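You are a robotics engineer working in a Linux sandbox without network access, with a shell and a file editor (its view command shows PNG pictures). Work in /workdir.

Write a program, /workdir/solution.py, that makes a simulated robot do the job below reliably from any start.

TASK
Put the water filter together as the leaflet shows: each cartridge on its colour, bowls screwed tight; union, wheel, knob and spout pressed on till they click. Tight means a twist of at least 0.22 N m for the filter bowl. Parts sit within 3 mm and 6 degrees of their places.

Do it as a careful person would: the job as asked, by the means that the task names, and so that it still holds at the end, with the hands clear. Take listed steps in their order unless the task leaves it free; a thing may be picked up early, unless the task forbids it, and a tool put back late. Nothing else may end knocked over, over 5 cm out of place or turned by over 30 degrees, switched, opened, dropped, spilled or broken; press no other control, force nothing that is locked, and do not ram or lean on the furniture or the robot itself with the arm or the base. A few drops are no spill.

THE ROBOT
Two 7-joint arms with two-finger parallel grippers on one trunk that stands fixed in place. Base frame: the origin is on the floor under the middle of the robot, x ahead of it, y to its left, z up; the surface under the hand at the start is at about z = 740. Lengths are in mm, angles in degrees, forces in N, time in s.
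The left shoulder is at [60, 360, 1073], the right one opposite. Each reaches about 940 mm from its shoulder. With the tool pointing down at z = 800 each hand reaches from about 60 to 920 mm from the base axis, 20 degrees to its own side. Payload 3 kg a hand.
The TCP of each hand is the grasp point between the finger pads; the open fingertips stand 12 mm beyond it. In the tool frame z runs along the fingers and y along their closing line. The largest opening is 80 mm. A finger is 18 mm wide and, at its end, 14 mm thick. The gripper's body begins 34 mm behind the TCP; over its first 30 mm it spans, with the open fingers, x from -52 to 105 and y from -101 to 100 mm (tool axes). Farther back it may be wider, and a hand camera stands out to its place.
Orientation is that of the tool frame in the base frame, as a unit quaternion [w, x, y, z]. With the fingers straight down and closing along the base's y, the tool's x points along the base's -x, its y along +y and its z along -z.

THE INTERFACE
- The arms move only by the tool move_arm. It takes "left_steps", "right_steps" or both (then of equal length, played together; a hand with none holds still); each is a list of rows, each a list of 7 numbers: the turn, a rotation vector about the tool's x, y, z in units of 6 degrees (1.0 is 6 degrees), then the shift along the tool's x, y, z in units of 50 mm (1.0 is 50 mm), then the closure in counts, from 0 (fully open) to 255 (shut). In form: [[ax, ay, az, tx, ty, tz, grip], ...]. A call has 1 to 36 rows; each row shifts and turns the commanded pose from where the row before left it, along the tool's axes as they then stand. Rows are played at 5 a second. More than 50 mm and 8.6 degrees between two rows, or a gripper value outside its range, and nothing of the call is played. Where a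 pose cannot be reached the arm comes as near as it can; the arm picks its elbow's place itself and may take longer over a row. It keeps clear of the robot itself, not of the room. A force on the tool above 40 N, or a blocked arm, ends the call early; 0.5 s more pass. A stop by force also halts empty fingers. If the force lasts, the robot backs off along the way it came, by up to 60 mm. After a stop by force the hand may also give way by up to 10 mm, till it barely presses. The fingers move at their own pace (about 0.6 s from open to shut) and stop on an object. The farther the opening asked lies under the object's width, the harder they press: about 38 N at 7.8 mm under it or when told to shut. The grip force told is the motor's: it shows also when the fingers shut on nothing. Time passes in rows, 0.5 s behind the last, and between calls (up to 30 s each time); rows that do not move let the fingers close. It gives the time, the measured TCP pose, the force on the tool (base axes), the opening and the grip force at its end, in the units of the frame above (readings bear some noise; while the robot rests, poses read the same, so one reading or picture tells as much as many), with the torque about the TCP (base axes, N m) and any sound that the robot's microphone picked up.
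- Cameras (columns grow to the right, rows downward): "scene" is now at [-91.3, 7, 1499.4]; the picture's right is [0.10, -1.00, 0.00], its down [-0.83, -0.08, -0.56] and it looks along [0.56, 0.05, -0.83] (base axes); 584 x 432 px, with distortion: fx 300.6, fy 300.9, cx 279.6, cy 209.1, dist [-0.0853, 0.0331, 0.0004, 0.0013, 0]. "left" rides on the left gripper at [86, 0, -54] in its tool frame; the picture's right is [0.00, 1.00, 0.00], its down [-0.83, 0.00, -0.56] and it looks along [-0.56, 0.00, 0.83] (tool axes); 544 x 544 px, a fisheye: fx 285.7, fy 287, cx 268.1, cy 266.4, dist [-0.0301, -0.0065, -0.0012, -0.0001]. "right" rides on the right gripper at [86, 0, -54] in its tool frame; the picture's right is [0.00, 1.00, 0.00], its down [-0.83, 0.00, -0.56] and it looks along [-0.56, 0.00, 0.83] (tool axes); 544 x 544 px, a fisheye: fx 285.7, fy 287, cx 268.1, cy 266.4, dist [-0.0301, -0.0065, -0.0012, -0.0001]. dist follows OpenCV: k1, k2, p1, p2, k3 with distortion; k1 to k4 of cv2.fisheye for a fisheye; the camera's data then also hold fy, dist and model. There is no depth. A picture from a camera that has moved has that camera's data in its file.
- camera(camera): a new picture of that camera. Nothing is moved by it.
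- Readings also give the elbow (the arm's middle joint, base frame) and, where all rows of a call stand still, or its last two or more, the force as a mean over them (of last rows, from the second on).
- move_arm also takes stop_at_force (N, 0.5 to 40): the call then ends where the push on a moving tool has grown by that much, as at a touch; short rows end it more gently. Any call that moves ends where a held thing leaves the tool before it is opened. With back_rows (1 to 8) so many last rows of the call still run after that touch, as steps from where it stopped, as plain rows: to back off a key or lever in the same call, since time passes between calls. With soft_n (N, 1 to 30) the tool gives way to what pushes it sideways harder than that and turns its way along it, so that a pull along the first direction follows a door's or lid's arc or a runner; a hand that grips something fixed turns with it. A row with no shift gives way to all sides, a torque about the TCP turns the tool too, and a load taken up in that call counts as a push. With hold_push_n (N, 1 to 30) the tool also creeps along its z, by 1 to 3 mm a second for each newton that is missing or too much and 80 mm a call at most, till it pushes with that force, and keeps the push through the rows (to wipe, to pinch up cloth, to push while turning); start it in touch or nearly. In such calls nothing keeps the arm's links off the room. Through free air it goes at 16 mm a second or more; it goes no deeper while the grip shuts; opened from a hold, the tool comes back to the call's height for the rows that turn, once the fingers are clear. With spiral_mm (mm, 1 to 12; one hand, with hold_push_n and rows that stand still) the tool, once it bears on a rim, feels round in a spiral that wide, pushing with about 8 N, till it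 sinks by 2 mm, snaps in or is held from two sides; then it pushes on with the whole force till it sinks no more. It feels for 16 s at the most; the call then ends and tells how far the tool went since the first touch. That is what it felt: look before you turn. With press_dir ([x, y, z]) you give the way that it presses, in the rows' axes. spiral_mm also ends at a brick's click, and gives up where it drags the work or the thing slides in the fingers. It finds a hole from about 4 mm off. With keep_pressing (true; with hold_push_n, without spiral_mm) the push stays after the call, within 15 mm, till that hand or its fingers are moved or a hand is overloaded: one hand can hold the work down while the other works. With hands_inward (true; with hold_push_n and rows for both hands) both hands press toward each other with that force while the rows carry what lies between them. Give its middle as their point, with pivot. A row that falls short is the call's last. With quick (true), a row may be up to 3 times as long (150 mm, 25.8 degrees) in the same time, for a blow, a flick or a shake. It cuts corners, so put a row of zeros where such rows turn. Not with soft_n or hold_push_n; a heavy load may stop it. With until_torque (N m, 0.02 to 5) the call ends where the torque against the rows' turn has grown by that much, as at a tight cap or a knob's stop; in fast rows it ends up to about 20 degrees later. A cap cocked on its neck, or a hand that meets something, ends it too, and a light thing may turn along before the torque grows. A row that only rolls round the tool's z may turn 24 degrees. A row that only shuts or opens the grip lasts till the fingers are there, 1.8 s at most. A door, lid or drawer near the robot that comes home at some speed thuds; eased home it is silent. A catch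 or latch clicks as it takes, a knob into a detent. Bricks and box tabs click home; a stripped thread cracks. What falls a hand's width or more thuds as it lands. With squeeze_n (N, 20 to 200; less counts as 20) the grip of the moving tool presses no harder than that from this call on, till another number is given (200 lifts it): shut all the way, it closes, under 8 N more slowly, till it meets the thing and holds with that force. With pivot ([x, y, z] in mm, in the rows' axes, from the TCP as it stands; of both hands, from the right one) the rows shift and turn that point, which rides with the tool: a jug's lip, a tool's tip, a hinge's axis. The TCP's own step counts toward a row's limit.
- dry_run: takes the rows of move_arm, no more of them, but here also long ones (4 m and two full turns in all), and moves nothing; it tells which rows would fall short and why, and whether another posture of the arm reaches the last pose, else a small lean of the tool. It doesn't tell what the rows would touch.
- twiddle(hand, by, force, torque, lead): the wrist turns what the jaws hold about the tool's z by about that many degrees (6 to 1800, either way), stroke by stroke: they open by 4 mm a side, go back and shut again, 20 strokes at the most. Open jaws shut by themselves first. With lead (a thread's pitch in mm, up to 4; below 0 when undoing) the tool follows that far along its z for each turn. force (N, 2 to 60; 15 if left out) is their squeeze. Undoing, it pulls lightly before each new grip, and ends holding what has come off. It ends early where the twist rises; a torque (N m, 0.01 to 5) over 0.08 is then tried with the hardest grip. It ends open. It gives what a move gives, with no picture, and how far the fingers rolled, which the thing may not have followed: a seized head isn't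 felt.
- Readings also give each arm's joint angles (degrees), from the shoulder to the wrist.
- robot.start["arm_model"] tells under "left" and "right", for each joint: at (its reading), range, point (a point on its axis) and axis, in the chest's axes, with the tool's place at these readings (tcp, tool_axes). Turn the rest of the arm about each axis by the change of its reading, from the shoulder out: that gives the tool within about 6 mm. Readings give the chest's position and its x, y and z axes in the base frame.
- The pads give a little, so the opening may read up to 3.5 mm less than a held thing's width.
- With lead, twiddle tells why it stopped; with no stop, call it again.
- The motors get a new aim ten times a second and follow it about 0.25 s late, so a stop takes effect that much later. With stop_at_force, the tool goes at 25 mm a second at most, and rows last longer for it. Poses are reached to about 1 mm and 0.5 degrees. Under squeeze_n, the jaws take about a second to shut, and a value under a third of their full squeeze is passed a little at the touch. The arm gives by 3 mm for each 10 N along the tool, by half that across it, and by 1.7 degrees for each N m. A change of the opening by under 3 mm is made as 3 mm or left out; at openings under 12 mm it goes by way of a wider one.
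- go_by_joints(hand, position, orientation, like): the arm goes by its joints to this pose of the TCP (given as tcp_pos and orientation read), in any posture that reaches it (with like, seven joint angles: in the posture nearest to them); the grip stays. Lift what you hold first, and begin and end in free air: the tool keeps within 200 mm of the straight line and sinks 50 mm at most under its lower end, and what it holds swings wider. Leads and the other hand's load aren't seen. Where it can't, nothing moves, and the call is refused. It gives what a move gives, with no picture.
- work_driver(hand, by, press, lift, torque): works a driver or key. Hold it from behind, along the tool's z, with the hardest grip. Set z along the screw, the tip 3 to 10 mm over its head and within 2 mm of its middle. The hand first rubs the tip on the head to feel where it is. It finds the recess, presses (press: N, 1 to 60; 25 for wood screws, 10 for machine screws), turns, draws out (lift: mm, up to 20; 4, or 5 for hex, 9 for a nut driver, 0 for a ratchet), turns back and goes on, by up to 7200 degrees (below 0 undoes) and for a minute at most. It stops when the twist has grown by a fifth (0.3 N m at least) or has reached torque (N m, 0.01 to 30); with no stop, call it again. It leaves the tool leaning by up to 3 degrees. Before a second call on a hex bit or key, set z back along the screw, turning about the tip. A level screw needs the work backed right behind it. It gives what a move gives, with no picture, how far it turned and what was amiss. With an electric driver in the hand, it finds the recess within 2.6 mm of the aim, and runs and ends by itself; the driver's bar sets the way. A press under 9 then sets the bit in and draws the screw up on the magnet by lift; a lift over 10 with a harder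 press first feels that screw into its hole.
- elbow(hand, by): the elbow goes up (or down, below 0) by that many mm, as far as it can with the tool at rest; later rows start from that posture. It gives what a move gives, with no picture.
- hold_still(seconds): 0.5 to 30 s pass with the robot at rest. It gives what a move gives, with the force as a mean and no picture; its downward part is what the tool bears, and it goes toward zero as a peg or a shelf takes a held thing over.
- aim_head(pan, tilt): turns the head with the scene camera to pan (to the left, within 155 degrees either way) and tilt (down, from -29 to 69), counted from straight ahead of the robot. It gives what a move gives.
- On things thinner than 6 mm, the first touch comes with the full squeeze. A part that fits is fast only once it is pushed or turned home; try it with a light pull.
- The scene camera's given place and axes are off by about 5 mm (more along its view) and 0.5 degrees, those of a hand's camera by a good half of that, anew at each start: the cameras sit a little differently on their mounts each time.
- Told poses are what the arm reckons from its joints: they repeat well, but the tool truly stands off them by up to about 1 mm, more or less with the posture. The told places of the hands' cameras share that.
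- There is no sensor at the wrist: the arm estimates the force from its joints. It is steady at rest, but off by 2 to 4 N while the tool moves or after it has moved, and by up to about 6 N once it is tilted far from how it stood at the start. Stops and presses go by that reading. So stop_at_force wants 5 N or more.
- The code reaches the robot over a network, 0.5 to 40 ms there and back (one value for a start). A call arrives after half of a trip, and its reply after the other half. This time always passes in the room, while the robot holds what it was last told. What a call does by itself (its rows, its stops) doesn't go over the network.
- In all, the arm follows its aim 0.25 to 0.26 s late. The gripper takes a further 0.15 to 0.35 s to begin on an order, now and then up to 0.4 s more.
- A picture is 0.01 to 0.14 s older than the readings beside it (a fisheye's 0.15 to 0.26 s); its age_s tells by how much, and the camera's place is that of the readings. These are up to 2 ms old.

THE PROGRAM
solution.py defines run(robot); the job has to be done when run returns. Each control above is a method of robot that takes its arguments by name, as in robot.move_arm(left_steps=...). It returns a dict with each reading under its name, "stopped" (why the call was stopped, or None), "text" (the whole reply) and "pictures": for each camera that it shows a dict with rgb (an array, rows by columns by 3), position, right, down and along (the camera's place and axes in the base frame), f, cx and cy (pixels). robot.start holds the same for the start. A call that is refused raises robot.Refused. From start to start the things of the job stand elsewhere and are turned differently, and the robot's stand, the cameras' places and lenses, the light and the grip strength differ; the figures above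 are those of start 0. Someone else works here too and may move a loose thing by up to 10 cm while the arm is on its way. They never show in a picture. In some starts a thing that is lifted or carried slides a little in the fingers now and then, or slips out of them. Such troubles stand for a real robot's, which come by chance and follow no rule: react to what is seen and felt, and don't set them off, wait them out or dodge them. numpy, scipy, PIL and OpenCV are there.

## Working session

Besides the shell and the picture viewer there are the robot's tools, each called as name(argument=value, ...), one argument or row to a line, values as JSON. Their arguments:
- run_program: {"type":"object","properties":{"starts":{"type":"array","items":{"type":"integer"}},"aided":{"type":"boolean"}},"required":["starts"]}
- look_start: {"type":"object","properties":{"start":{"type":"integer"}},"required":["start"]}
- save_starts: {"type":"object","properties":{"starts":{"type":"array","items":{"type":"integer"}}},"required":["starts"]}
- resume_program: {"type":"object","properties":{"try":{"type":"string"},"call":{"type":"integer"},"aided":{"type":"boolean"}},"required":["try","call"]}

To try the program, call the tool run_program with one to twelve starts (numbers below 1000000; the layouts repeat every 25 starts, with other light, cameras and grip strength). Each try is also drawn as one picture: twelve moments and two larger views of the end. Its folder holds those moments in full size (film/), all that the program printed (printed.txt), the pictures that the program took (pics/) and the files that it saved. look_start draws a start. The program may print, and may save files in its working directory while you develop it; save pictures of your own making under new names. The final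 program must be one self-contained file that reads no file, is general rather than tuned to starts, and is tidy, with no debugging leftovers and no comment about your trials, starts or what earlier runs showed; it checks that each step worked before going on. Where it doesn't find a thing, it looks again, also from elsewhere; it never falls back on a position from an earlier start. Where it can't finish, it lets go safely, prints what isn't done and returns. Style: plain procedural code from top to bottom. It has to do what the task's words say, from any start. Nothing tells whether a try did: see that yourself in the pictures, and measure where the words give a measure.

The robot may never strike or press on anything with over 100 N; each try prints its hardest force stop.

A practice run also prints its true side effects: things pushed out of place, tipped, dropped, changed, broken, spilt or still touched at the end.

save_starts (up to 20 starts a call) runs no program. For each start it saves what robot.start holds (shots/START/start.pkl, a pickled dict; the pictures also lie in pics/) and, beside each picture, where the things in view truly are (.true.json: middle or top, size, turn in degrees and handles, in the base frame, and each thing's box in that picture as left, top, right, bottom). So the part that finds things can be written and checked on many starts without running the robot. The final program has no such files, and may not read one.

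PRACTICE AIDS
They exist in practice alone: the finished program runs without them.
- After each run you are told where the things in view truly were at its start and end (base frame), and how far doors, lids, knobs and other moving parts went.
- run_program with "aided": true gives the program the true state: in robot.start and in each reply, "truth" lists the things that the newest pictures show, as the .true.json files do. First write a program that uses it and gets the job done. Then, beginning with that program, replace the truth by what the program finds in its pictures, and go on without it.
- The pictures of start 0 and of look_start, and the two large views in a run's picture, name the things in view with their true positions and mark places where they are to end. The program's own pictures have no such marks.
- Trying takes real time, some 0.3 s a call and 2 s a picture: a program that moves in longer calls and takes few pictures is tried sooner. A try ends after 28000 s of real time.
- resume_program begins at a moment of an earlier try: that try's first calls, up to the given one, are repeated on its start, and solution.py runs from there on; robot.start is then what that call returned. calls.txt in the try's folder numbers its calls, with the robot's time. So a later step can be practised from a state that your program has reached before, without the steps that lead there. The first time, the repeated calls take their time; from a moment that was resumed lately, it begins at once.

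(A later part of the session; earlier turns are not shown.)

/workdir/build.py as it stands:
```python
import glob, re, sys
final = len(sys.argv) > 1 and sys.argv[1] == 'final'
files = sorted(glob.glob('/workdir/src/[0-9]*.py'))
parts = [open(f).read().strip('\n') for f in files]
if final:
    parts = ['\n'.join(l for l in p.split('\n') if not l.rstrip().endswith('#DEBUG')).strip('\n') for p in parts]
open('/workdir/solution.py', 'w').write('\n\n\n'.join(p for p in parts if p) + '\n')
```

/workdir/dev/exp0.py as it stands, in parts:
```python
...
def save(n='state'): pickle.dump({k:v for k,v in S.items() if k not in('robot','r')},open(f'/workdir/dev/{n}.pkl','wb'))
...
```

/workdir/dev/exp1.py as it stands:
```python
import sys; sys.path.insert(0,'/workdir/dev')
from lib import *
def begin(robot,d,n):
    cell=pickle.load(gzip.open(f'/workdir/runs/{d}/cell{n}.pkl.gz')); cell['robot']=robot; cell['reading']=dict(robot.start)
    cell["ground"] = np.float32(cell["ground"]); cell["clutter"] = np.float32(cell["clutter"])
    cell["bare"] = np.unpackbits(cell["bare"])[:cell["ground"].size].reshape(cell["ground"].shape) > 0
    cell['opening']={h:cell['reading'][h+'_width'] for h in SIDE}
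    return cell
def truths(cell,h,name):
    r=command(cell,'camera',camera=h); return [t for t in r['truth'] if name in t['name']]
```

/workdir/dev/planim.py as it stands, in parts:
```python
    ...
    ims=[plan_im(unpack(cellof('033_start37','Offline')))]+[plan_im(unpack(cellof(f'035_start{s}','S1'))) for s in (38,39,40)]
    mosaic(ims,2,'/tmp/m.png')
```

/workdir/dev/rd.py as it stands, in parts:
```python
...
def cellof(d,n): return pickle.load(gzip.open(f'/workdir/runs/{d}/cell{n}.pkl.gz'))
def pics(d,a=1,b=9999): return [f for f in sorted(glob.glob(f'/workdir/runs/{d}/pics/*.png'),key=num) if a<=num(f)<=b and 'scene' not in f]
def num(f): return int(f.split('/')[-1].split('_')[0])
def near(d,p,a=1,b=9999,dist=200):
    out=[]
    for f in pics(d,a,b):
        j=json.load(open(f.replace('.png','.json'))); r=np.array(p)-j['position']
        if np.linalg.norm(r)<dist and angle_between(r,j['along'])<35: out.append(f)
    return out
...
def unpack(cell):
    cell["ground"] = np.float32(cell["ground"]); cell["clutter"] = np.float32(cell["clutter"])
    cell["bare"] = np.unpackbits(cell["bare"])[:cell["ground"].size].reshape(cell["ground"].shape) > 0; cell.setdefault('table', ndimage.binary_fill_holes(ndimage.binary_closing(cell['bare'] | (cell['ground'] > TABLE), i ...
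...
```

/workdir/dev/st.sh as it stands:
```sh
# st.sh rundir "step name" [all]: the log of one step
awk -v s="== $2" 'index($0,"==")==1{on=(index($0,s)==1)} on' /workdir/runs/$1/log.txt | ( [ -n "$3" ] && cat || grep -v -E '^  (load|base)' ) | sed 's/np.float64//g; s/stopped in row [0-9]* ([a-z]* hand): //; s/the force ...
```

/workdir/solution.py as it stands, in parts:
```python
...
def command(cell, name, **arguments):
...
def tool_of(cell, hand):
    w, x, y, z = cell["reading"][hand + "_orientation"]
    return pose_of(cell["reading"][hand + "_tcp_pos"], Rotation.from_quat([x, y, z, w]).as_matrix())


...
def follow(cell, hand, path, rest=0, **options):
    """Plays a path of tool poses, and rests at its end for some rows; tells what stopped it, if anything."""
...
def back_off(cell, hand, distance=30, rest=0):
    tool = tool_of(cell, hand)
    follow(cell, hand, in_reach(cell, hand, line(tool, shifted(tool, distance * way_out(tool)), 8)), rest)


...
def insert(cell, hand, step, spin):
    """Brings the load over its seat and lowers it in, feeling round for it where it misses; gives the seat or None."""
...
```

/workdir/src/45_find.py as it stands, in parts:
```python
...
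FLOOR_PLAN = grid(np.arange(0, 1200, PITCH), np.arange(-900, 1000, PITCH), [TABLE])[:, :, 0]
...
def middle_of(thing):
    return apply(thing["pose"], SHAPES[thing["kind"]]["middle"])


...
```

run_program(
  starts=[56,57,58,59,60],
  aided=true,
)

```text
start 56: the program ran to its end; ended at 2821 s after 1072 calls; force stops 1, the hardest at 50 N; side effects: none; picture: runs/041_start56/film.png
truly, at the start (base frame, mm): filter base middle [542.0, -27.0, 770.0], turned -85.0 degrees; bowl seal middle [423.0, 223.0, 758.0], turned -92.0 degrees; sediment cartridge middle [513.0, 372.0, 790.0], turned -92.0 degrees; centring disc middle [660.0, 318.0, 751.0], turned -64.0 degrees; bowl seal middle [508.0, 220.0, 758.0], turned -92.0 degrees; carbon cartridge middle [590.0, 347.0, 790.0], turned -162.0 degrees; centring disc middle [450.0, 297.0, 759.0], turned 165.0 degrees; bowl seal middle [593.0, 217.0, 758.0], turned -92.0 degrees; mineral cartridge middle [347.0, 194.0, 790.0], turned 107.0 degrees; centring disc middle [452.0, 382.0, 759.0], turned 21.0 degrees; inlet strainer middle [306.0, 346.0, 747.0], turned -88.0 degrees; filter bowl middle [529.0, -296.0, 777.0], turned 79.0 degrees; filter bowl middle [600.0, -450.0, 776.0], turned -174.0 degrees; filter bowl middle [355.0, -428.0, 777.0], turned 84.0 degrees; hose union middle [322.0, 438.0, 757.0], turned -46.0 degrees; month wheel middle [393.0, -227.0, 756.0], turned 42.0 degrees
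truly, at the end (base frame, mm): filter base middle [595.0, 83.0, 770.0], turned -77.0 degrees; bowl seal middle [624.0, 89.0, 777.0], turned -107.0 degrees; sediment cartridge middle [604.0, 179.0, 817.0], turned -122.0 degrees; centring disc middle [604.0, 180.0, 859.0], turned 174.0 degrees; bowl seal middle [644.0, -1.0, 777.0], turned -130.0 degrees; carbon cartridge middle [624.0, 90.0, 817.0], turned 31.0 degrees; centring disc middle [644.0, 0.0, 859.0], turned -131.0 degrees; bowl seal middle [604.0, 179.0, 777.0], turned -76.0 degrees; mineral cartridge middle [644.0, 0.0, 817.0], turned 121.0 degrees; centring disc middle [624.0, 90.0, 859.0], turned -50.0 degrees; filter bowl middle [624.0, 89.0, 837.0], turned 148.0 degrees; filter bowl middle [604.0, 179.0, 837.0], turned 114.0 degrees; filter bowl middle [644.0, -1.0, 837.0], turned -56.0 degrees; hose union middle [525.0, 203.0, 802.0], turned -77.0 degrees; month wheel middle [544.0, 118.0, 790.0], turned 18.0 degrees; flow knob middle [564.0, 29.0, 793.0], turned 55.0 degrees
The filter is assembled.

start 57: the program ran to its end; ended at 4099 s after 1741 calls; force stops 1, the hardest at 40 N; side effects: purifier union on the floor; picture: runs/041_start57/film.png
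truly, at the start (base frame, mm): filter base middle [487.0, -88.0, 770.0], turned -90.0 degrees; bowl seal middle [464.0, 158.0, 758.0], turned -91.0 degrees; sediment cartridge middle [584.0, 330.0, 790.0], turned -98.0 degrees; centring disc middle [434.0, 346.0, 759.0], turned -166.0 degrees; bowl seal middle [549.0, 156.0, 758.0], turned -91.0 degrees; carbon cartridge middle [708.0, 340.0, 782.0], turned 71.0 degrees; centring disc middle [551.0, 234.0, 760.0], turned -91.0 degrees; bowl seal middle [634.0, 154.0, 758.0], turned -91.0 degrees; mineral cartridge middle [390.0, 124.0, 790.0], turned -140.0 degrees; centring disc middle [636.0, 232.0, 760.0], turned -91.0 degrees; inlet strainer middle [367.0, 270.0, 764.0], turned 104.0 degrees; filter bowl middle [481.0, -322.0, 777.0], turned -25.0 degrees; filter bowl middle [392.0, -376.0, 777.0], turned 163.0 degrees; filter bowl middle [455.0, -513.0, 776.0], turned -157.0 degrees; hose union middle [402.0, 222.0, 764.0], turned 172.0 degrees; month wheel middle [680.0, -494.0, 756.0], turned -107.0 degrees
truly, at the end (base frame, mm): filter base middle [488.0, -88.0, 770.0], turned -90.0 degrees; bowl seal middle [519.0, -89.0, 777.0], turned 26.0 degrees; sediment cartridge middle [518.0, 3.0, 817.0], turned 0.0 degrees; centring disc middle [517.0, -180.0, 859.0], turned 96.0 degrees; bowl seal middle [519.0, 3.0, 777.0], turned -59.0 degrees; carbon cartridge middle [518.0, -88.0, 817.0], turned 113.0 degrees; centring disc middle [517.0, -89.0, 859.0], turned -90.0 degrees; bowl seal middle [518.0, -181.0, 777.0], turned -132.0 degrees; mineral cartridge middle [517.0, -180.0, 817.0], turned -79.0 degrees; centring disc middle [518.0, 3.0, 859.0], turned 11.0 degrees; inlet strainer middle [447.0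, 36.0, 791.0], turned -147.0 degrees; filter bowl middle [519.0, 3.0, 837.0], turned -95.0 degrees; filter bowl middle [518.0, -89.0, 837.0], turned 57.0 degrees; filter bowl middle [518.0, -181.0, 837.0], turned 43.0 degrees; month wheel middle [680.0, -494.0, 756.0], turned -107.0 degrees; flow knob middle [530.0, -393.0, 760.0], turned 148.0 degrees
Not done: union, wheel, knob, spout

start 58: the program ran to its end; ended at 3608 s after 1523 calls; force stops 1, the hardest at 48 N; side effects: none; picture: runs/041_start58/film.png
truly, at the start (base frame, mm): filter base middle [406.0, 86.0, 770.0], turned 49.0 degrees; bowl seal middle [380.0, 313.0, 758.0], turned -90.0 degrees; sediment cartridge middle [488.0, 573.0, 758.0], turned -179.0 degrees; centring disc middle [389.0, 470.0, 759.0], turned 46.0 degrees; bowl seal middle [465.0, 313.0, 758.0], turned -90.0 degrees; carbon cartridge middle [567.0, 471.0, 790.0], turned -161.0 degrees; centring disc middle [292.0, 337.0, 759.0], turned -150.0 degrees; bowl seal middle [550.0, 313.0, 758.0], turned -90.0 degrees; mineral cartridge middle [281.0, 491.0, 790.0], turned 146.0 degrees; centring disc middle [550.0, 391.0, 760.0], turned -90.0 degrees; inlet strainer middle [612.0, 364.0, 747.0], turned 85.0 degrees; filter bowl middle [454.0, -252.0, 777.0], turned -102.0 degrees; filter bowl middle [572.0, -159.0, 776.0], turned 132.0 degrees; filter bowl middle [460.0, -147.0, 776.0], turned -177.0 degrees; hose union middle [315.0, 421.0, 764.0], turned -52.0 degrees; month wheel middle [278.0, -243.0, 756.0], turned 174.0 degrees
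truly, at the end (base frame, mm): filter base middle [404.0, 85.0, 770.0], turned 49.0 degrees; bowl seal middle [381.0, 104.0, 777.0], turned -109.0 degrees; sediment cartridge middle [321.0, 35.0, 817.0], turned -56.0 degrees; centring disc middle [381.0, 105.0, 859.0], turned -8.0 degrees; bowl seal middle [321.0, 35.0, 777.0], turned -117.0 degrees; carbon cartridge middle [381.0, 105.0, 817.0], turned 128.0 degrees; centring disc middle [442.0, 174.0, 859.0], turned -77.0 degrees; bowl seal middle [442.0, 174.0, 777.0], turned 121.0 degrees; mineral cartridge middle [442.0, 174.0, 817.0], turned 91.0 degrees; filter bowl middle [442.0, 174.0, 837.0], turned -95.0 degrees; filter bowl middle [321.0, 35.0, 837.0], turned 174.0 degrees; filter bowl middle [381.0, 105.0, 837.0], turned -171.0 degrees; hose union middle [348.0, -42.0, 802.0], turned 48.0 degrees; month wheel middle [405.0, 23.0, 790.0], turned 64.0 degrees; flow knob middle [466.0, 92.0, 793.0], turned -102.0 degrees; swan spout middle [538.0, 131.0, 846.0], turned 48.0 degrees
The filter is assembled.

start 59: the program ran to its end; ended at 3356 s after 1511 calls; force stops 1, the hardest at 40 N; side effects: none; picture: runs/041_start59/film.png
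truly, at the start (base frame, mm): filter base middle [575.0, 153.0, 770.0], turned 29.0 degrees; bowl seal middle [530.0, 363.0, 758.0], turned -90.0 degrees; sediment cartridge middle [628.0, 533.0, 790.0], turned -4.0 degrees; centring disc middle [530.0, 441.0, 760.0], turned -90.0 degrees; bowl seal middle [615.0, 363.0, 758.0], turned -90.0 degrees; carbon cartridge middle [740.0, 492.0, 790.0], turned 36.0 degrees; centring disc middle [639.0, 434.0, 759.0], turned 163.0 degrees; bowl seal middle [700.0, 363.0, 758.0], turned -90.0 degrees; mineral cartridge middle [565.0, 515.0, 790.0], turned -62.0 degrees; centring disc middle [470.0, 570.0, 751.0], turned -93.0 degrees; inlet strainer middle [556.0, 295.0, 747.0], turned 7.0 degrees; filter bowl middle [742.0, -155.0, 776.0], turned -115.0 degrees; filter bowl middle [642.0, -201.0, 777.0], turned 91.0 degrees; filter bowl middle [619.0, -315.0, 777.0], turned -125.0 degrees; hose union middle [421.0, 452.0, 764.0], turned 136.0 degrees; month wheel middle [755.0, -320.0, 753.0], turned -155.0 degrees
truly, at the end (base frame, mm): filter base middle [574.0, 153.0, 770.0], turned 29.0 degrees; bowl seal middle [640.0, 224.0, 778.0], turned -23.0 degrees; sediment cartridge middle [479.0, 135.0, 817.0], turned -4.0 degrees; centring disc middle [479.0, 135.0, 859.0], turned -139.0 degrees; bowl seal middle [559.0, 179.0, 777.0], turned -106.0 degrees; carbon cartridge middle [559.0, 180.0, 817.0], turned -10.0 degrees; centring disc middle [559.0, 180.0, 859.0], turned 131.0 degrees; bowl seal middle [479.0, 135.0, 777.0], turned -91.0 degrees; mineral cartridge middle [640.0, 224.0, 817.0], turned 59.0 degrees; centring disc middle [640.0, 224.0, 859.0], turned -49.0 degrees; inlet strainer middle [556.0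, 295.0, 747.0], turned 7.0 degrees; filter bowl middle [559.0, 179.0, 840.0], turned -16.0 degrees; filter bowl middle [684.0, 28.0, 797.0], turned -81.0 degrees; filter bowl middle [479.0, 135.0, 837.0], turned 68.0 degrees; hose union middle [417.0, 453.0, 763.0], turned 135.0 degrees; month wheel middle [755.0, -321.0, 753.0], turned -157.0 degrees
Not done: bowl 2, bowl 3, strainer, union, wheel, knob, spout

start 60: the program ran to its end; ended at 4062 s after 1751 calls; force stops 0; side effects: purifier bowl1 on the floor; picture: runs/041_start60/film.png
truly, at the start (base frame, mm): filter base middle [469.0, 26.0, 770.0], turned 110.0 degrees; bowl seal middle [494.0, 263.0, 758.0], turned -85.0 degrees; sediment cartridge middle [405.0, 245.0, 790.0], turned 38.0 degrees; centring disc middle [427.0, 357.0, 759.0], turned 92.0 degrees; bowl seal middle [579.0, 271.0, 758.0], turned -85.0 degrees; carbon cartridge middle [683.0, 416.0, 790.0], turned -65.0 degrees; centring disc middle [572.0, 349.0, 760.0], turned -85.0 degrees; bowl seal middle [663.0, 278.0, 758.0], turned -85.0 degrees; mineral cartridge middle [507.0, 452.0, 790.0], turned 26.0 degrees; centring disc middle [657.0, 356.0, 760.0], turned -85.0 degrees; inlet strainer middle [435.0, 407.0, 764.0], turned 130.0 degrees; filter bowl middle [481.0, -276.0, 777.0], turned -129.0 degrees; filter bowl middle [633.0, -325.0, 776.0], turned 83.0 degrees; filter bowl middle [684.0, -271.0, 776.0], turned -130.0 degrees; hose union middle [345.0, 378.0, 757.0], turned 25.0 degrees; month wheel middle [360.0, -192.0, 748.0], turned -129.0 degrees
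truly, at the end (base frame, mm): filter base middle [467.0, 27.0, 770.0], turned 109.0 degrees; bowl seal middle [408.0, 104.0, 777.0], turned 133.0 degrees; sediment cartridge middle [470.0, -69.0, 817.0], turned 60.0 degrees; centring disc middle [409.0, 104.0, 859.0], turned 40.0 degrees; bowl seal middle [439.0, 17.0, 777.0], turned -78.0 degrees; carbon cartridge middle [440.0, 17.0, 817.0], turned -96.0 degrees; centring disc middle [470.0, -69.0, 859.0], turned -92.0 degrees; bowl seal middle [470.0, -70.0, 777.0], turned 39.0 degrees; mineral cartridge middle [408.0, 104.0, 817.0], turned 140.0 degrees; centring disc middle [440.0, 18.0, 859.0], turned -132.0 degrees; inlet strainer middle [436.0, 402.0, 764.0], turned 131.0 degrees; filter bowl middle [439.0, 17.0, 837.0], turned -9.0 degrees; filter bowl middle [470.0, -70.0, 837.0], turned 115.0 degrees; hose union middle [345.0, 378.0, 757.0], turned 25.0 degrees; month wheel middle [360.0, -192.0, 748.0], turned -129.0 degrees; flow knob middle [395.0, -399.0, 760.0], turned 107.0 degrees
Not done: bowl 3, strainer, union, wheel, knob, spout
```

```bash
cd /workdir; sh dev/st.sh 041_start57 "union" | grep -v -E "^(leaflet|wheel \[|knob \[|spout \[)" | head -24; echo; sh dev/st.sh 041_start60 "bowl 3" | grep -v -E "^(leaflet|wheel \[|knob \[|spout \[|union \[|strainer \[)" | head -24; echo; sh dev/st.sh 041_start59 "bowl 2" | grep -v -E "^(leaflet|wheel \[|knob \[|spout \[|union \[|strainer \[)" | head -50
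```

```text
== union call 892
inspect left union r0.61 d0.5 t2/0 y0
union left cost 3.4 lean 20.0 seat t 2283.1 2817
 pregrasp r0.57 d0.5 t2/0 y0 moved [-0.1 -0. 0. ] paint 0.8 0.9
 down [-0.6 0.3 0. ] None
 shut 33.1 34.3 of 33.8
 ! move_arm None the held thing left the tool; the commanded pose is now the measured one
 ! elbow thud, thud None
union []
union ['r0.23 d882.1 t179/0 y33 c0.20']
surveyed call 966 2397.7 2962
inspect left union r0.15 d879.8 t19/0 y84
union ['r0.49 d853.2 t25/0 y60 c0.03']
union ['r0.22 d882.9 t179/0 y29 c0.13', 'r0.14 d898.3 t95/0 y-49 c0.08']
surveyed call 1027 2539.9 3126
union []
union ['r0.13 d886.0 t2/0 y-103 c0.07', 'r0.23 d879.5 t180/0 y74 c0.07']
surveyed call 1083 2658.1 3253
union []
union ['r0.19 d884.2 t1/0 y-93 c0.11']
surveyed call 1138 2775.2 3394
union []
union ['r0.22 d877.7 t179/0 y109 c0.13', 'r0.11 d894.1 t89/0 y-28 c0.06']
surveyed call 1192 2891.1 3531

== bowl 3 call 927
bowl ['r0.08 d341.3 t89/0 c0.08', 'r0.06 d348.0 t88/0 c0.06']
bowl ['r0.09 d74.8 t1/0 c0.08', 'r0.07 d83.9 t90/0 c0.06']
surveyed call 981 2372.8 2907
bowl ['r0.06 d360.8 t88/0 c0.06', 'r0.06 d366.7 t92/0 c0.06']
bowl ['r0.10 d47.9 t93/0 c0.09', 'r0.08 d76.2 t0/0 c0.07']
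surveyed call 1035 2490.6 3060
bowl ['r0.12 d657.1 t90/0 c0.07', 'r0.06 d353.9 t85/0 c0.06']
bowl ['r0.10 d35.4 t1/0 c0.08', 'r0.08 d62.7 t0/0 c0.07']
surveyed call 1090 2609.0 3202
bowl ['r0.22 d705.9 t1/0 c0.11', 'r0.21 d756.6 t89/0 c0.11']
bowl ['r0.10 d54.5 t1/0 c0.09', 'r0.08 d75.8 t0/0 c0.07']
surveyed call 1144 2726.6 3353
bowl ['r0.13 d678.9 t1/0 c0.06', 'r0.06 d375.4 t87/0 c0.06']
bowl ['r0.10 d46.5 t2/0 c0.08', 'r0.07 d69.4 t87/0 c0.07']
surveyed call 1198 2843.5 3485
bowl ['r0.20 d754.5 t86/0 c0.10', 'r0.13 d656.6 t90/0 c0.07']
bowl ['r0.09 d54.1 t1/0 c0.08', 'r0.08 d51.9 t92/0 c0.06']
surveyed call 1253 2961.5 3637
bowl ['r0.12 d654.9 t89/0 c0.07', 'r0.13 d690.3 t0/0 c0.07']
bowl ['r0.08 d75.7 t1/0 c0.07', 'r0.06 d127.1 t92/0 c0.06']
surveyed call 1308 3080.2 3790
bowl ['r0.13 d657.6 t91/0 c0.07', 'r0.06 d352.4 t89/0 c0.06']
bowl ['r0.08 d78.4 t0/0 c0.08', 'r0.08 d64.4 t88/0 c0.07']

== bowl 2 call 346
inspect right bowl r0.51 d1.3 t90/90
bowl 2 right cost 21.0 lean 60.0 [688. 28. 740.] t 859.1 966
 pregrasp r0.49 d1.3 t90/90 moved [ 0. -0.1 0. ] paint 0.9 0.9
 down [0.5 0.5 0.2] None
 shut 32.9 43.5 of 34.4
 put down [-0.1 -0.3 1. ] 32.9
inspect left bowl r0.49 d1.4 t0/0
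bowl 2 left cost 0.0 lean 0.0 seat t 908.7 1007
 pregrasp r0.48 d1.5 t0/0 moved [-0.3 0. -0. ] paint 0.8 0.8
 down [-0. 0. 0.6] None
 shut 32.7 42.8 of 34.4
 watch [135 -24 340] 10.1 1.0 0.3
 side [0.3 0.3 0. ] 0.7
 insert [-0.2 1.2 5.8] [0.2, 1.2, -0.7] 0
 ! twiddle None the grip shut on nothing
 twiddle 5.7 411.0 3 [-0.15, 0.11, 0.12]
 ! twiddle None the jaws are shut, and hold nothing
 twiddle 5.7 0.0 0 [-0.13, 0.11, 0.16]
 ! twiddle None the jaws are shut, and hold nothing
 twiddle 5.7 0.0 0 [-0.14, 0.12, 0.14]
 ! twiddle None the jaws are shut, and hold nothing
 twiddle 5.7 0.0 0 [-0.16, 0.12, 0.13]
 ! twiddle None the jaws are shut, and hold nothing
 twiddle 5.7 0.0 0 [-0.15, 0.12, 0.13]
 seen [-1. 0.2 -0.1] r0.50 d2.9 t0/0 0.1
inspect left bowl r0.46 d1.7 t0/0
 nudge inf None
bowl ['r0.57 d1.0 t90/90 c0.57', 'r0.11 d92.9 t90/90 c0.11', 'r0.10 d78.8 t91/90 c0.10']
bowl ['r0.43 d2.5 t2/0 c0.13', 'r0.12 d72.9 t87/0 c0.11']
surveyed call 455 1114.8 1318
inspect right bowl r0.53 d1.1 t90/90
bowl 2 right cost 11.0 lean 50.0 [688. 28. 740.] t 1153.2 1344
 pregrasp r0.54 d1.1 t90/90 moved [-0.1 0. -0.1] paint 0.9 0.9
 down [-0.3 -0.2 0. ] None
 shut 56.4 43.2 of 57.0
 put down [1.2 0.2 0.5] 56.4
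inspect left bowl r0.48 d1.6 t0/0
bowl 2 left cost 0.0 lean 0.0 seat t 1201.0 1384
 pregrasp r0.48 d1.7 t0/0 moved [-0.3 0. -0.2] paint 0.7 0.8
 down [ 0. -0.3 0.4] None
 shut 32.7 42.7 of 34.4
 watch [ 75 -24 290] 9.9 0.8 0.2
 blocked 101.6 touch
 side [0.7 0.4 0.6] 0.6
 blocked 99.7 touch
 side [0.3 0.3 0.6] 0.6
 blocked 99.8 touch
 side [0.8 0.2 0.7] 0.6
 blocked 99.9 touch
```

```bash
cd /workdir; for s in "bowl 1" "bowl 2"; do sh dev/st.sh 041_start60 "$s" | grep -v -E "^(leaflet|wheel \[|knob \[|spout \[|union \[|strainer \[| side| watch| pregrasp)" | head -36; done; grep -n "" runs/041_start57/calls.txt | sed -n 896,908p | cut -d: -f2- | tr '\n' ';'; echo; grep -n twiddle runs/041_start59/calls.txt | head -8 | cut -d: -f2- | tr '\n' ';'
```

```text
== bowl 1 call 595
inspect right bowl r0.49 d1.6 t90/91
bowl 1 right cost 23.8 lean 50.0 [656. -36. 740.] t 1361.8 1521
 down [-2.5 -2.9 29.2] the force on the tool change
inspect right bowl r0.47 d1.4 t90/90
bowl 1 right cost 23.4 lean 60.0 [656. -36. 740.] t 1393.6 1561
 down [-1. 0.3 -0.8] None
 shut 32.8 41.3 of 34.4
 put down [ 0.4 -0.3 0.2] 32.8
inspect left bowl r0.47 d1.0 t0/0
bowl 1 left cost 0.0 lean 0.0 seat t 1438.1 1602
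 down [-0.2 -0.2 -0.2] None
 shut 32.8 41.7 of 34.4
 ! move_arm None the held thing left the tool; the commanded pose is now the measured one
bowl ['r0.59 d0.5 t90/90 c0.59', 'r0.56 d0.8 t90/90 c0.56', 'r0.50 d0.9 t90/90 c0.50', 'r0.33 d65.8 t90/90 c0.33']
surveyed call 689 1547.7 1728
inspect right bowl r0.54 d1.0 t90/90
bowl 1 right cost 11.5 lean 40.0 [ 816. -260. 740.] t 1586.8 1753
 down [0. 0.7 0.4] None
 shut 55.8 42.1 of 57.0
 ! move_arm None the held thing left the tool; the commanded pose is now the measured one
bowl ['r0.54 d0.9 t90/90 c0.54', 'r0.49 d1.0 t90/90 c0.49', 'r0.26 d97.1 t89/90 c0.26', 'r0.11 d93.0 t89/90 c0.11']
bowl ['r0.07 d161.8 t1/90 c0.07', 'r0.07 d155.9 t89/90 c0.06']
surveyed call 754 1700.2 1999
 ! move_arm thud, thud, thud, thud None
inspect right bowl r0.55 d1.0 t90/90
bowl 1 right cost 10.8 lean 50.0 [640. 60. 740.] t 1740.9 2043
 down [ 0.5 -0. -0. ] None
 shut 55.8 42.5 of 57.0
 put down [ 0.7 -0.5 0.1] 55.8
inspect right bowl r0.48 d1.0 t0/0
bowl 1 right cost 0.0 lean 0.0 seat t 1789.8 2096
 down [-0.3 -0.2 -0.2] None
 shut 32.8 42.3 of 34.4
 insert [-0.2 -0.1 5.9] [0.7, -0.7, 0.6] 0
 ! twiddle None the twist at the wrist rose to the torque asked for
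== bowl 2 call 797
inspect right bowl r0.27 d97.2 t90/90
bowl 2 right cost 11.7 lean 40.0 [656. -36. 740.] t 1913.1 2301
 down [ 0.8 0.8 -0. ] None
 shut 0.0 32.4 of 57.0
inspect left bowl r0.26 d97.2 t90/90
bowl 2 left cost 13.3 lean 60.0 [656. -36. 740.] t 1955.9 2338
 down [ 0.3 -0.7 -0.3] None
 shut 0.0 31.6 of 57.0
inspect left bowl r0.27 d97.3 t90/90
bowl 2 left cost 15.3 lean 60.0 [656. -36. 740.] t 1986.6 2369
 down [-0. -0.7 -0.1] None
 shut 0.0 31.6 of 57.0
bowl ['r0.53 d0.7 t90/90 c0.53', 'r0.10 d83.9 t89/90 c0.10', 'r0.10 d91.2 t88/90 c0.07']
bowl ['r0.07 d116.6 t92/0 c0.06', 'r0.06 d193.7 t90/0 c0.05']
surveyed call 888 2102.0 2524
inspect right bowl r0.50 d1.1 t90/90
bowl 2 right cost 20.2 lean 40.0 [656. -36. 740.] t 2140.5 2551
 down [ 0.6 -0.2 0.4] None
 shut 32.8 42.1 of 34.4
 put down [0.8 0.5 0.3] 32.8
inspect right bowl r0.45 d0.9 t0/0
bowl 2 right cost 0.0 lean 0.0 seat t 2180.0 2590
 down [-0.9 0.1 0.3] None
 shut 32.8 41.9 of 34.4
 insert [-1.2 -0.4 6. ] [-0.2, -1.7, 1.6] 0
 ! twiddle None the twist at the wrist rose to the torque asked for
 twiddle 1.0 706.0 6 [0.38, 0.35, -0.05]
 ! twiddle None the twist at the wrist rose to the torque asked for
 twiddle 1.0 1.0 2 [0.24, 0.11, -0.13]
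 seen [ 0. 0.6 -0.9] r0.53 d1.5 t0/0 0.2
896 2278.4 s elbow;897 2283.1 s move_arm;898 2283.1 s camera;899 2291.4 s move_arm;900 2291.4 s camera;901 2294.7 s move_arm;902 2296.5 s move_arm;903 2297.8 s move_arm;904 2298.9 s elbow;905 2301.9 s move_arm;906 2301.9 s camera;907 2302.8 s elbow;908 2308.2 s move_arm;
340 823.9 s twiddle;341 836.7 s twiddle;383 981.7 s twiddle;384 983.7 s twiddle;385 985.7 s twiddle;386 987.7 s twiddle;387 989.7 s twiddle;
```

```bash
cd /workdir/dev; python - <<'EOF'
from rd import *
d='041_start60'
cell=unpack(cellof(d,'S3')); 
print([ (t['kind'],middle_of(t).round().tolist(),t['pose'][:3,2].round(2).tolist()) for t in cell['things'] if t['kind']=='bowl'])
c2=unpack(cellof(d,'S2')); print([ (middle_of(t).round().tolist(),t['pose'][:3,2].round(2).tolist()) for t in c2['things'] if t['kind']=='bowl'])
T=FLOOR_PLAN[cell['table']]; print(T.min(0),T.max(0))
fs=pics(d); pos=[json.load(open(f.replace('.png','.json')))['position'] for f in fs]
idx=[k for k,p in enumerate(pos) if 'right' in fs[k] and abs(p[2]-1140)<40 and p[1]<-300 and p[0]<450]; print([num(fs[k]) for k in idx][:6])
k=idx[2]
sel=[fs[k-1],fs[k],fs[k+1],fs[k+2]]+[f for f in fs[k+8:k+27] if 'right' in f][::2][:4]
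ims=[cv2.resize(np.array(Image.open(f).convert('RGB')),(330,330),interpolation=cv2.INTER_AREA) for f in sel]
for im,f in zip(ims,sel): cv2.putText(im,str(num(f)),(2,14),0,.5,(255,255,0),1)
Image.fromarray(np.vstack([np.hstack(ims[:4]),np.hstack(ims[4:8])])).save('/tmp/m.png')
c=unpack(cellof('041_start57',13)); T=FLOOR_PLAN[c['table']]; print(T.min(0),T.max(0))
EOF
```

```text
[('bowl', [684.0, -269.0, 776.0], [0.74, -0.68, -0.01]), ('bowl', [633.0, -324.0, 776.0], [0.99, -0.12, 0.0]), ('bowl', [481.0, -275.0, 777.0], [0.78, -0.62, 0.01])]
[([684.0, -269.0, 777.0], [0.74, -0.68, -0.01]), ([633.0, -324.0, 776.0], [0.99, -0.11, -0.0]), ([481.0, -275.0, 777.0], [0.78, -0.62, 0.01])]
[ 322. -864.  740.] [1198.  998.  740.]
[4, 190, 267, 408, 501, 692]
[ 314. -900.  740.] [1178.  984.  740.]
```

View /tmp/m.png

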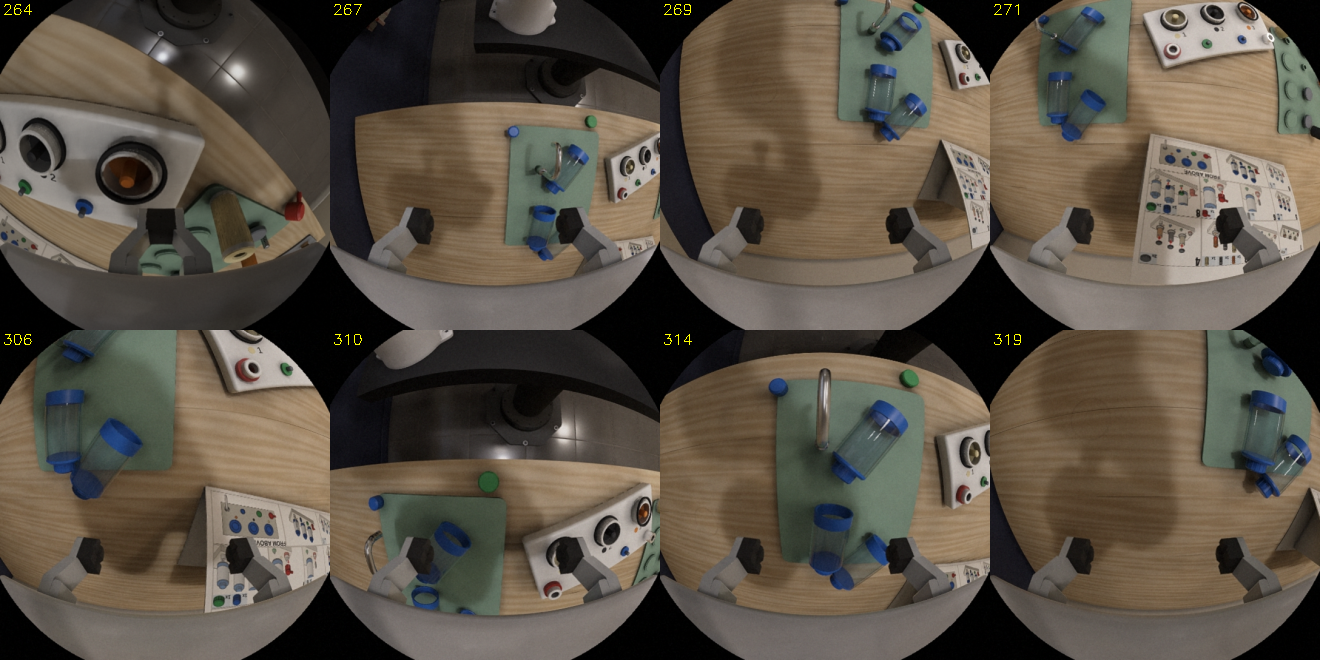

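```bash
cd /workdir/dev; grep -n -E "^(==|surveyed)|  !" ../runs/041_start60/log.txt | head -32 | cut -c1-110 | grep -v twiddle; python - <<'EOF'
from rd import *
d='041_start60'
fs=pics(d); pos=[json.load(open(f.replace('.png','.json')))['position'] for f in fs]
idx=[k for k,p in enumerate(pos) if 'right' in fs[k] and abs(p[2]-1140)<40 and p[1]<-300 and p[0]<450]; print([num(fs[k]) for k in idx][:9])
k=idx[6]
R=[f for f in fs[k+8:k+27] if 'right' in f]
sel=[fs[k-1],fs[k],fs[k+1],fs[k+2],fs[k+3],fs[k+6]]+[R[0],R[2],R[3],R[5],R[6],R[8]]
ims=[cv2.resize(np.array(Image.open(f).convert('RGB')),(300,300),interpolation=cv2.INTER_AREA) for f in sel]
for im,f in zip(ims,sel): cv2.putText(im,str(num(f)),(2,14),0,.5,(255,255,0),1)
Image.fromarray(np.vstack([np.hstack(ims[:4]),np.hstack(ims[4:8]),np.hstack(ims[8:])])).save('/tmp/m.png')
EOF
```

```text
1:== seal 1 call None
15:surveyed call 82 161.8 238
31:   ! short left [  1.7   1.3 -12. ] [ 0.2  0.4 -0.1] [471.5 -71.3 827.1] [18.0, 34.7, 28.0, 116.0, -26.9, 3
34:== seal 2 call 114
51:== seal 3 call 141
59:   ! move_arm None stopped in row 7 (left hand): the held thing left the tool; the commanded pose is now th
74:surveyed call 212 444.9 567
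80:   ! move_arm None stopped in row 3 (left hand): the held thing left the tool; the commanded pose is now th
94:surveyed call 283 601.2 761
116:== cream cartridge call 325
132:== black cartridge call 349
138:   ! move_arm None stopped in row 7 (left hand): the held thing left the tool; the commanded pose is now t
149:surveyed call 415 898.8 1064
165:== orange cartridge call 438
171:   ! move_arm None stopped in row 17 (left hand): the held thing left the tool; the commanded pose is now 
181:surveyed call 504 1101.5 1282
197:== disc 1 call 528
215:== disc 2 call 551
233:== disc 3 call 573
251:== bowl 1 call 595
270:   ! move_arm None stopped in row 4 (left hand): the held thing left the tool; the commanded pose is now t
278:surveyed call 689 1547.7 1728
284:   ! move_arm None stopped in row 18 (right hand): the held thing left the tool; the commanded pose is now
293:surveyed call 754 1700.2 1999
294:   ! move_arm thud, thud, thud, thud None
323:== bowl 2 call 797
347:surveyed call 888 2102.0 2524
376:== bowl 3 call 927
[4, 190, 267, 408, 501, 692, 760, 896, 993]
```

View /tmp/m.png

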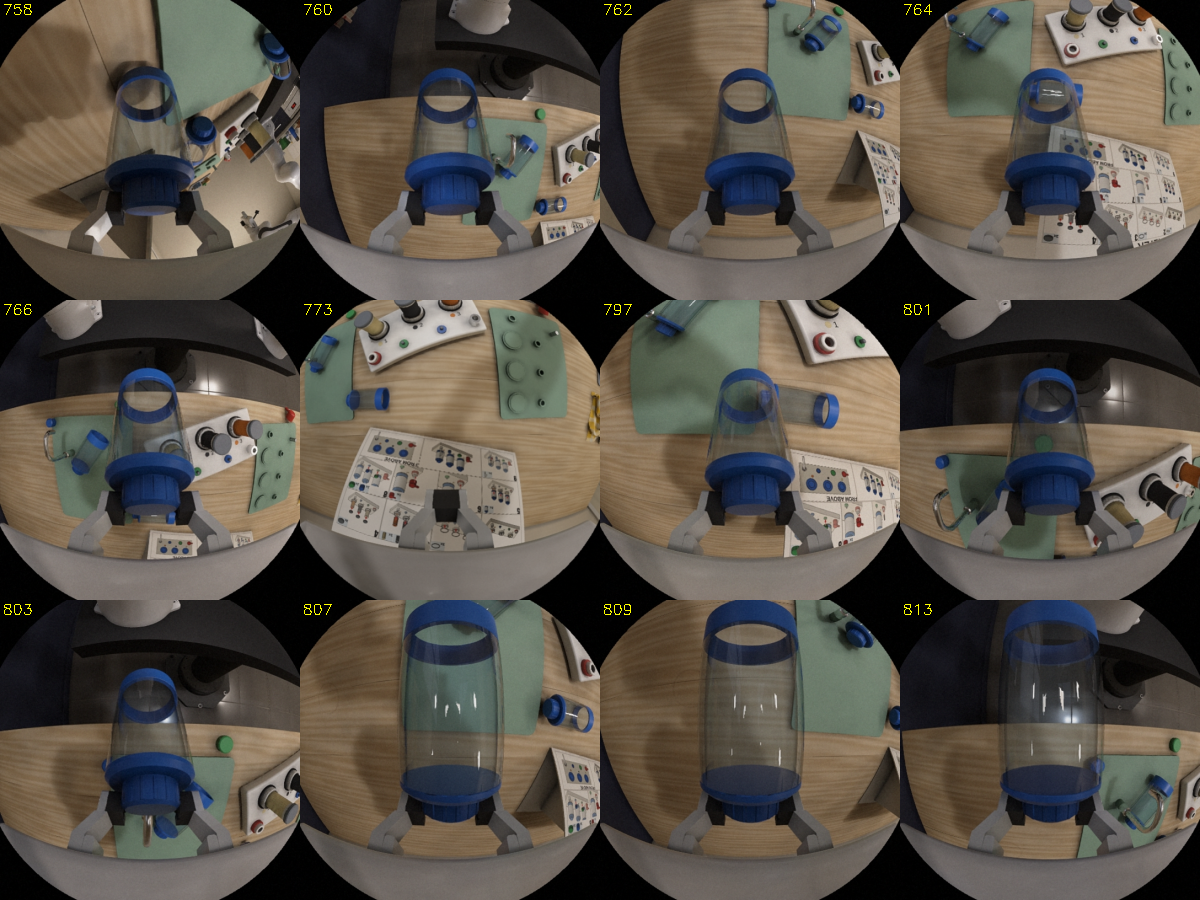

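```bash
cd /workdir; cat > dev/exp_slip.py <<'EOF'
import sys; sys.path.insert(0,'/workdir/dev')
from exp1 import *
def run(robot):
    cell=begin(robot,'041_start57',13); h='left'; mode=open('/workdir/mode.txt').read().split()
    def tell(tag):
        r=cell['reading']; u=[t for t in r.get('truth',[]) if 'union' in t['name']]
        print(tag, r['time_s'], np.round(r[h+'_tcp_pos']), r[h+'_width'], r[h+'_grasp_force'], [(t['centre'],t['tilt']) for t in u], r.get('heard'), (r.get('stopped') or '')[:60])
    tell('start'); cell['opening'][h]=float(mode[0])
    follow(cell,h,[tool_of(cell,h)],rest=1,**({'squeeze_n':float(mode[1])} if len(mode)>1 else {})); tell('shut')
    back_off(cell,h); tell('lift')
    for k in range(4):
        r=command(cell,'camera',camera=h); Image.fromarray(r['pictures'][h]['rgb']).save(f'x{k}.png'); tell('cam')
        command(cell,'hold_still',seconds=0.5)
EOF
cp dev/exp_slip.py solution.py; echo 0 > mode.txt
```

```text
(no output)
```

resume_program(
  try="041_start57",
  call=901,
  aided=true,
)

```text
start 57: the program ran to its end; ended at 2303 s after 10 calls; force stops 1, the hardest at 40 N; side effects: purifier union is still touched; picture: runs/042_start57/film.png
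truly, at the start (base frame, mm): filter base middle [487.0, -88.0, 770.0], turned -90.0 degrees; bowl seal middle [464.0, 158.0, 758.0], turned -91.0 degrees; sediment cartridge middle [584.0, 330.0, 790.0], turned -98.0 degrees; centring disc middle [434.0, 346.0, 759.0], turned -166.0 degrees; bowl seal middle [549.0, 156.0, 758.0], turned -91.0 degrees; carbon cartridge middle [708.0, 340.0, 782.0], turned 71.0 degrees; centring disc middle [551.0, 234.0, 760.0], turned -91.0 degrees; bowl seal middle [634.0, 154.0, 758.0], turned -91.0 degrees; mineral cartridge middle [390.0, 124.0, 790.0], turned -140.0 degrees; centring disc middle [636.0, 232.0, 760.0], turned -91.0 degrees; inlet strainer middle [367.0, 270.0, 764.0], turned 104.0 degrees; filter bowl middle [481.0, -322.0, 777.0], turned -25.0 degrees; filter bowl middle [392.0, -376.0, 777.0], turned 163.0 degrees; filter bowl middle [455.0, -513.0, 776.0], turned -157.0 degrees; hose union middle [402.0, 222.0, 764.0], turned 172.0 degrees; month wheel middle [680.0, -494.0, 756.0], turned -107.0 degrees
truly, at the end (base frame, mm): filter base middle [488.0, -88.0, 770.0], turned -90.0 degrees; bowl seal middle [519.0, -89.0, 777.0], turned 26.0 degrees; sediment cartridge middle [518.0, 3.0, 817.0], turned 0.0 degrees; centring disc middle [517.0, -180.0, 859.0], turned 96.0 degrees; bowl seal middle [519.0, 3.0, 777.0], turned -59.0 degrees; carbon cartridge middle [518.0, -88.0, 817.0], turned 113.0 degrees; centring disc middle [517.0, -89.0, 859.0], turned -90.0 degrees; bowl seal middle [518.0, -181.0, 777.0], turned -132.0 degrees; mineral cartridge middle [517.0, -180.0, 817.0], turned -79.0 degrees; centring disc middle [518.0, 3.0, 859.0], turned 11.0 degrees; inlet strainer middle [447.0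, 36.0, 791.0], turned -147.0 degrees; filter bowl middle [519.0, 3.0, 837.0], turned -95.0 degrees; filter bowl middle [518.0, -89.0, 837.0], turned 57.0 degrees; filter bowl middle [518.0, -181.0, 837.0], turned 43.0 degrees; hose union middle [409.0, 220.0, 794.0], turned 172.0 degrees; month wheel middle [680.0, -494.0, 756.0], turned -107.0 degrees
start 2294.7 [400. 222. 778.] 47.9 0.0 [([409.0, 220.0, 764.0], 0)] None 
shut 2296.5 [400. 222. 778.] 33.1 33.8 [([408.0, 220.0, 764.0], 0)] None 
lift 2297.8 [400. 222. 808.] 33.1 33.6 [([409.0, 221.0, 794.0], 0)] None 
cam 2297.8 [400. 222. 808.] 33.1 33.6 [([409.0, 221.0, 794.0], 0)] None 
cam 2299.0 [400. 222. 808.] 33.1 34.1 [([409.0, 220.0, 794.0], 0)] None 
cam 2300.2 [400. 222. 808.] 33.1 34.0 [([409.0, 220.0, 794.0], 0)] None 
cam 2301.4 [400. 222. 808.] 33.1 33.4 [([409.0, 220.0, 794.0], 0)] None
```

```bash
cd /workdir/dev; cd ..; python build.py; cd dev; python - <<'EOF'
from rd import *
d='041_start57'
fs=near(d,[400,222,764],850,1100,200); print([num(f) for f in fs])
a=[num(f) for f in fs]
k=[n for n in a if n>900]
allp=pics(d,k[0],k[0]+140)
pos=[np.round(json.load(open(f.replace('.png','.json')))['position']).astype(int).tolist() for f in allp]
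print([(num(f),p) for f,p in zip(allp,pos)][:22])
EOF
```

```text
[959, 962, 964]
[(959, [510, 278, 859]), (962, [391, 254, 907]), (964, [495, 259, 841]), (970, [450, 207, 899]), (974, [379, -440, 1146]), (976, [621, -439, 1131]), (978, [620, -110, 1132]), (980, [389, -110, 1145]), (984, [380, 441, 1147]), (987, [621, 441, 1132]), (990, [621, 111, 1131]), (993, [390, 111, 1146]), (995, [593, 120, 999]), (997, [449, 122, 1008]), (999, [303, 120, 1016]), (1002, [305, 271, 1016]), (1004, [449, 271, 1009]), (1006, [593, 271, 999]), (1008, [593, 421, 999]), (1010, [449, 422, 1009]), (1012, [303, 421, 1016]), (1015, [594, -300, 998])]
```

```bash
cd /workdir/dev; python - <<'EOF'
from rd import *
d='041_start57'
sel=[pics(d,n,n)[0] for n in (962,964,970,1002)]
ims=[cv2.resize(np.array(Image.open(f).convert('RGB')),(330,330),interpolation=cv2.INTER_AREA) for f in sel]
Image.fromarray(np.hstack(ims)).save('/tmp/m.png')
EOF
grep -n -B3 -A1 "left the tool" ../runs/041_start5[6-9]/log.txt | grep -E "left the tool|shut" | sed 's/..\/runs\///; s/log.txt//; s/the held thing.*//' | cut -c1-100 | paste - - | sed 's/  */ /g'
```

```text
041_start57/-93- shut 36.9 34.2 of 37.0	041_start57/:94: ! move_arm None stopped in row 9 (left hand): 
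041_start57/-111- shut 35.7 33.9 of 37.0	041_start57/:112: ! move_arm None stopped in row 7 (right hand): 
041_start57/-154- shut 36.9 34.4 of 37.0	041_start57/:155: ! move_arm None stopped in row 8 (left hand): 
041_start57/-414- shut 33.1 34.3 of 33.8	041_start57/:415: ! move_arm None stopped in row 13 (left hand): 
```

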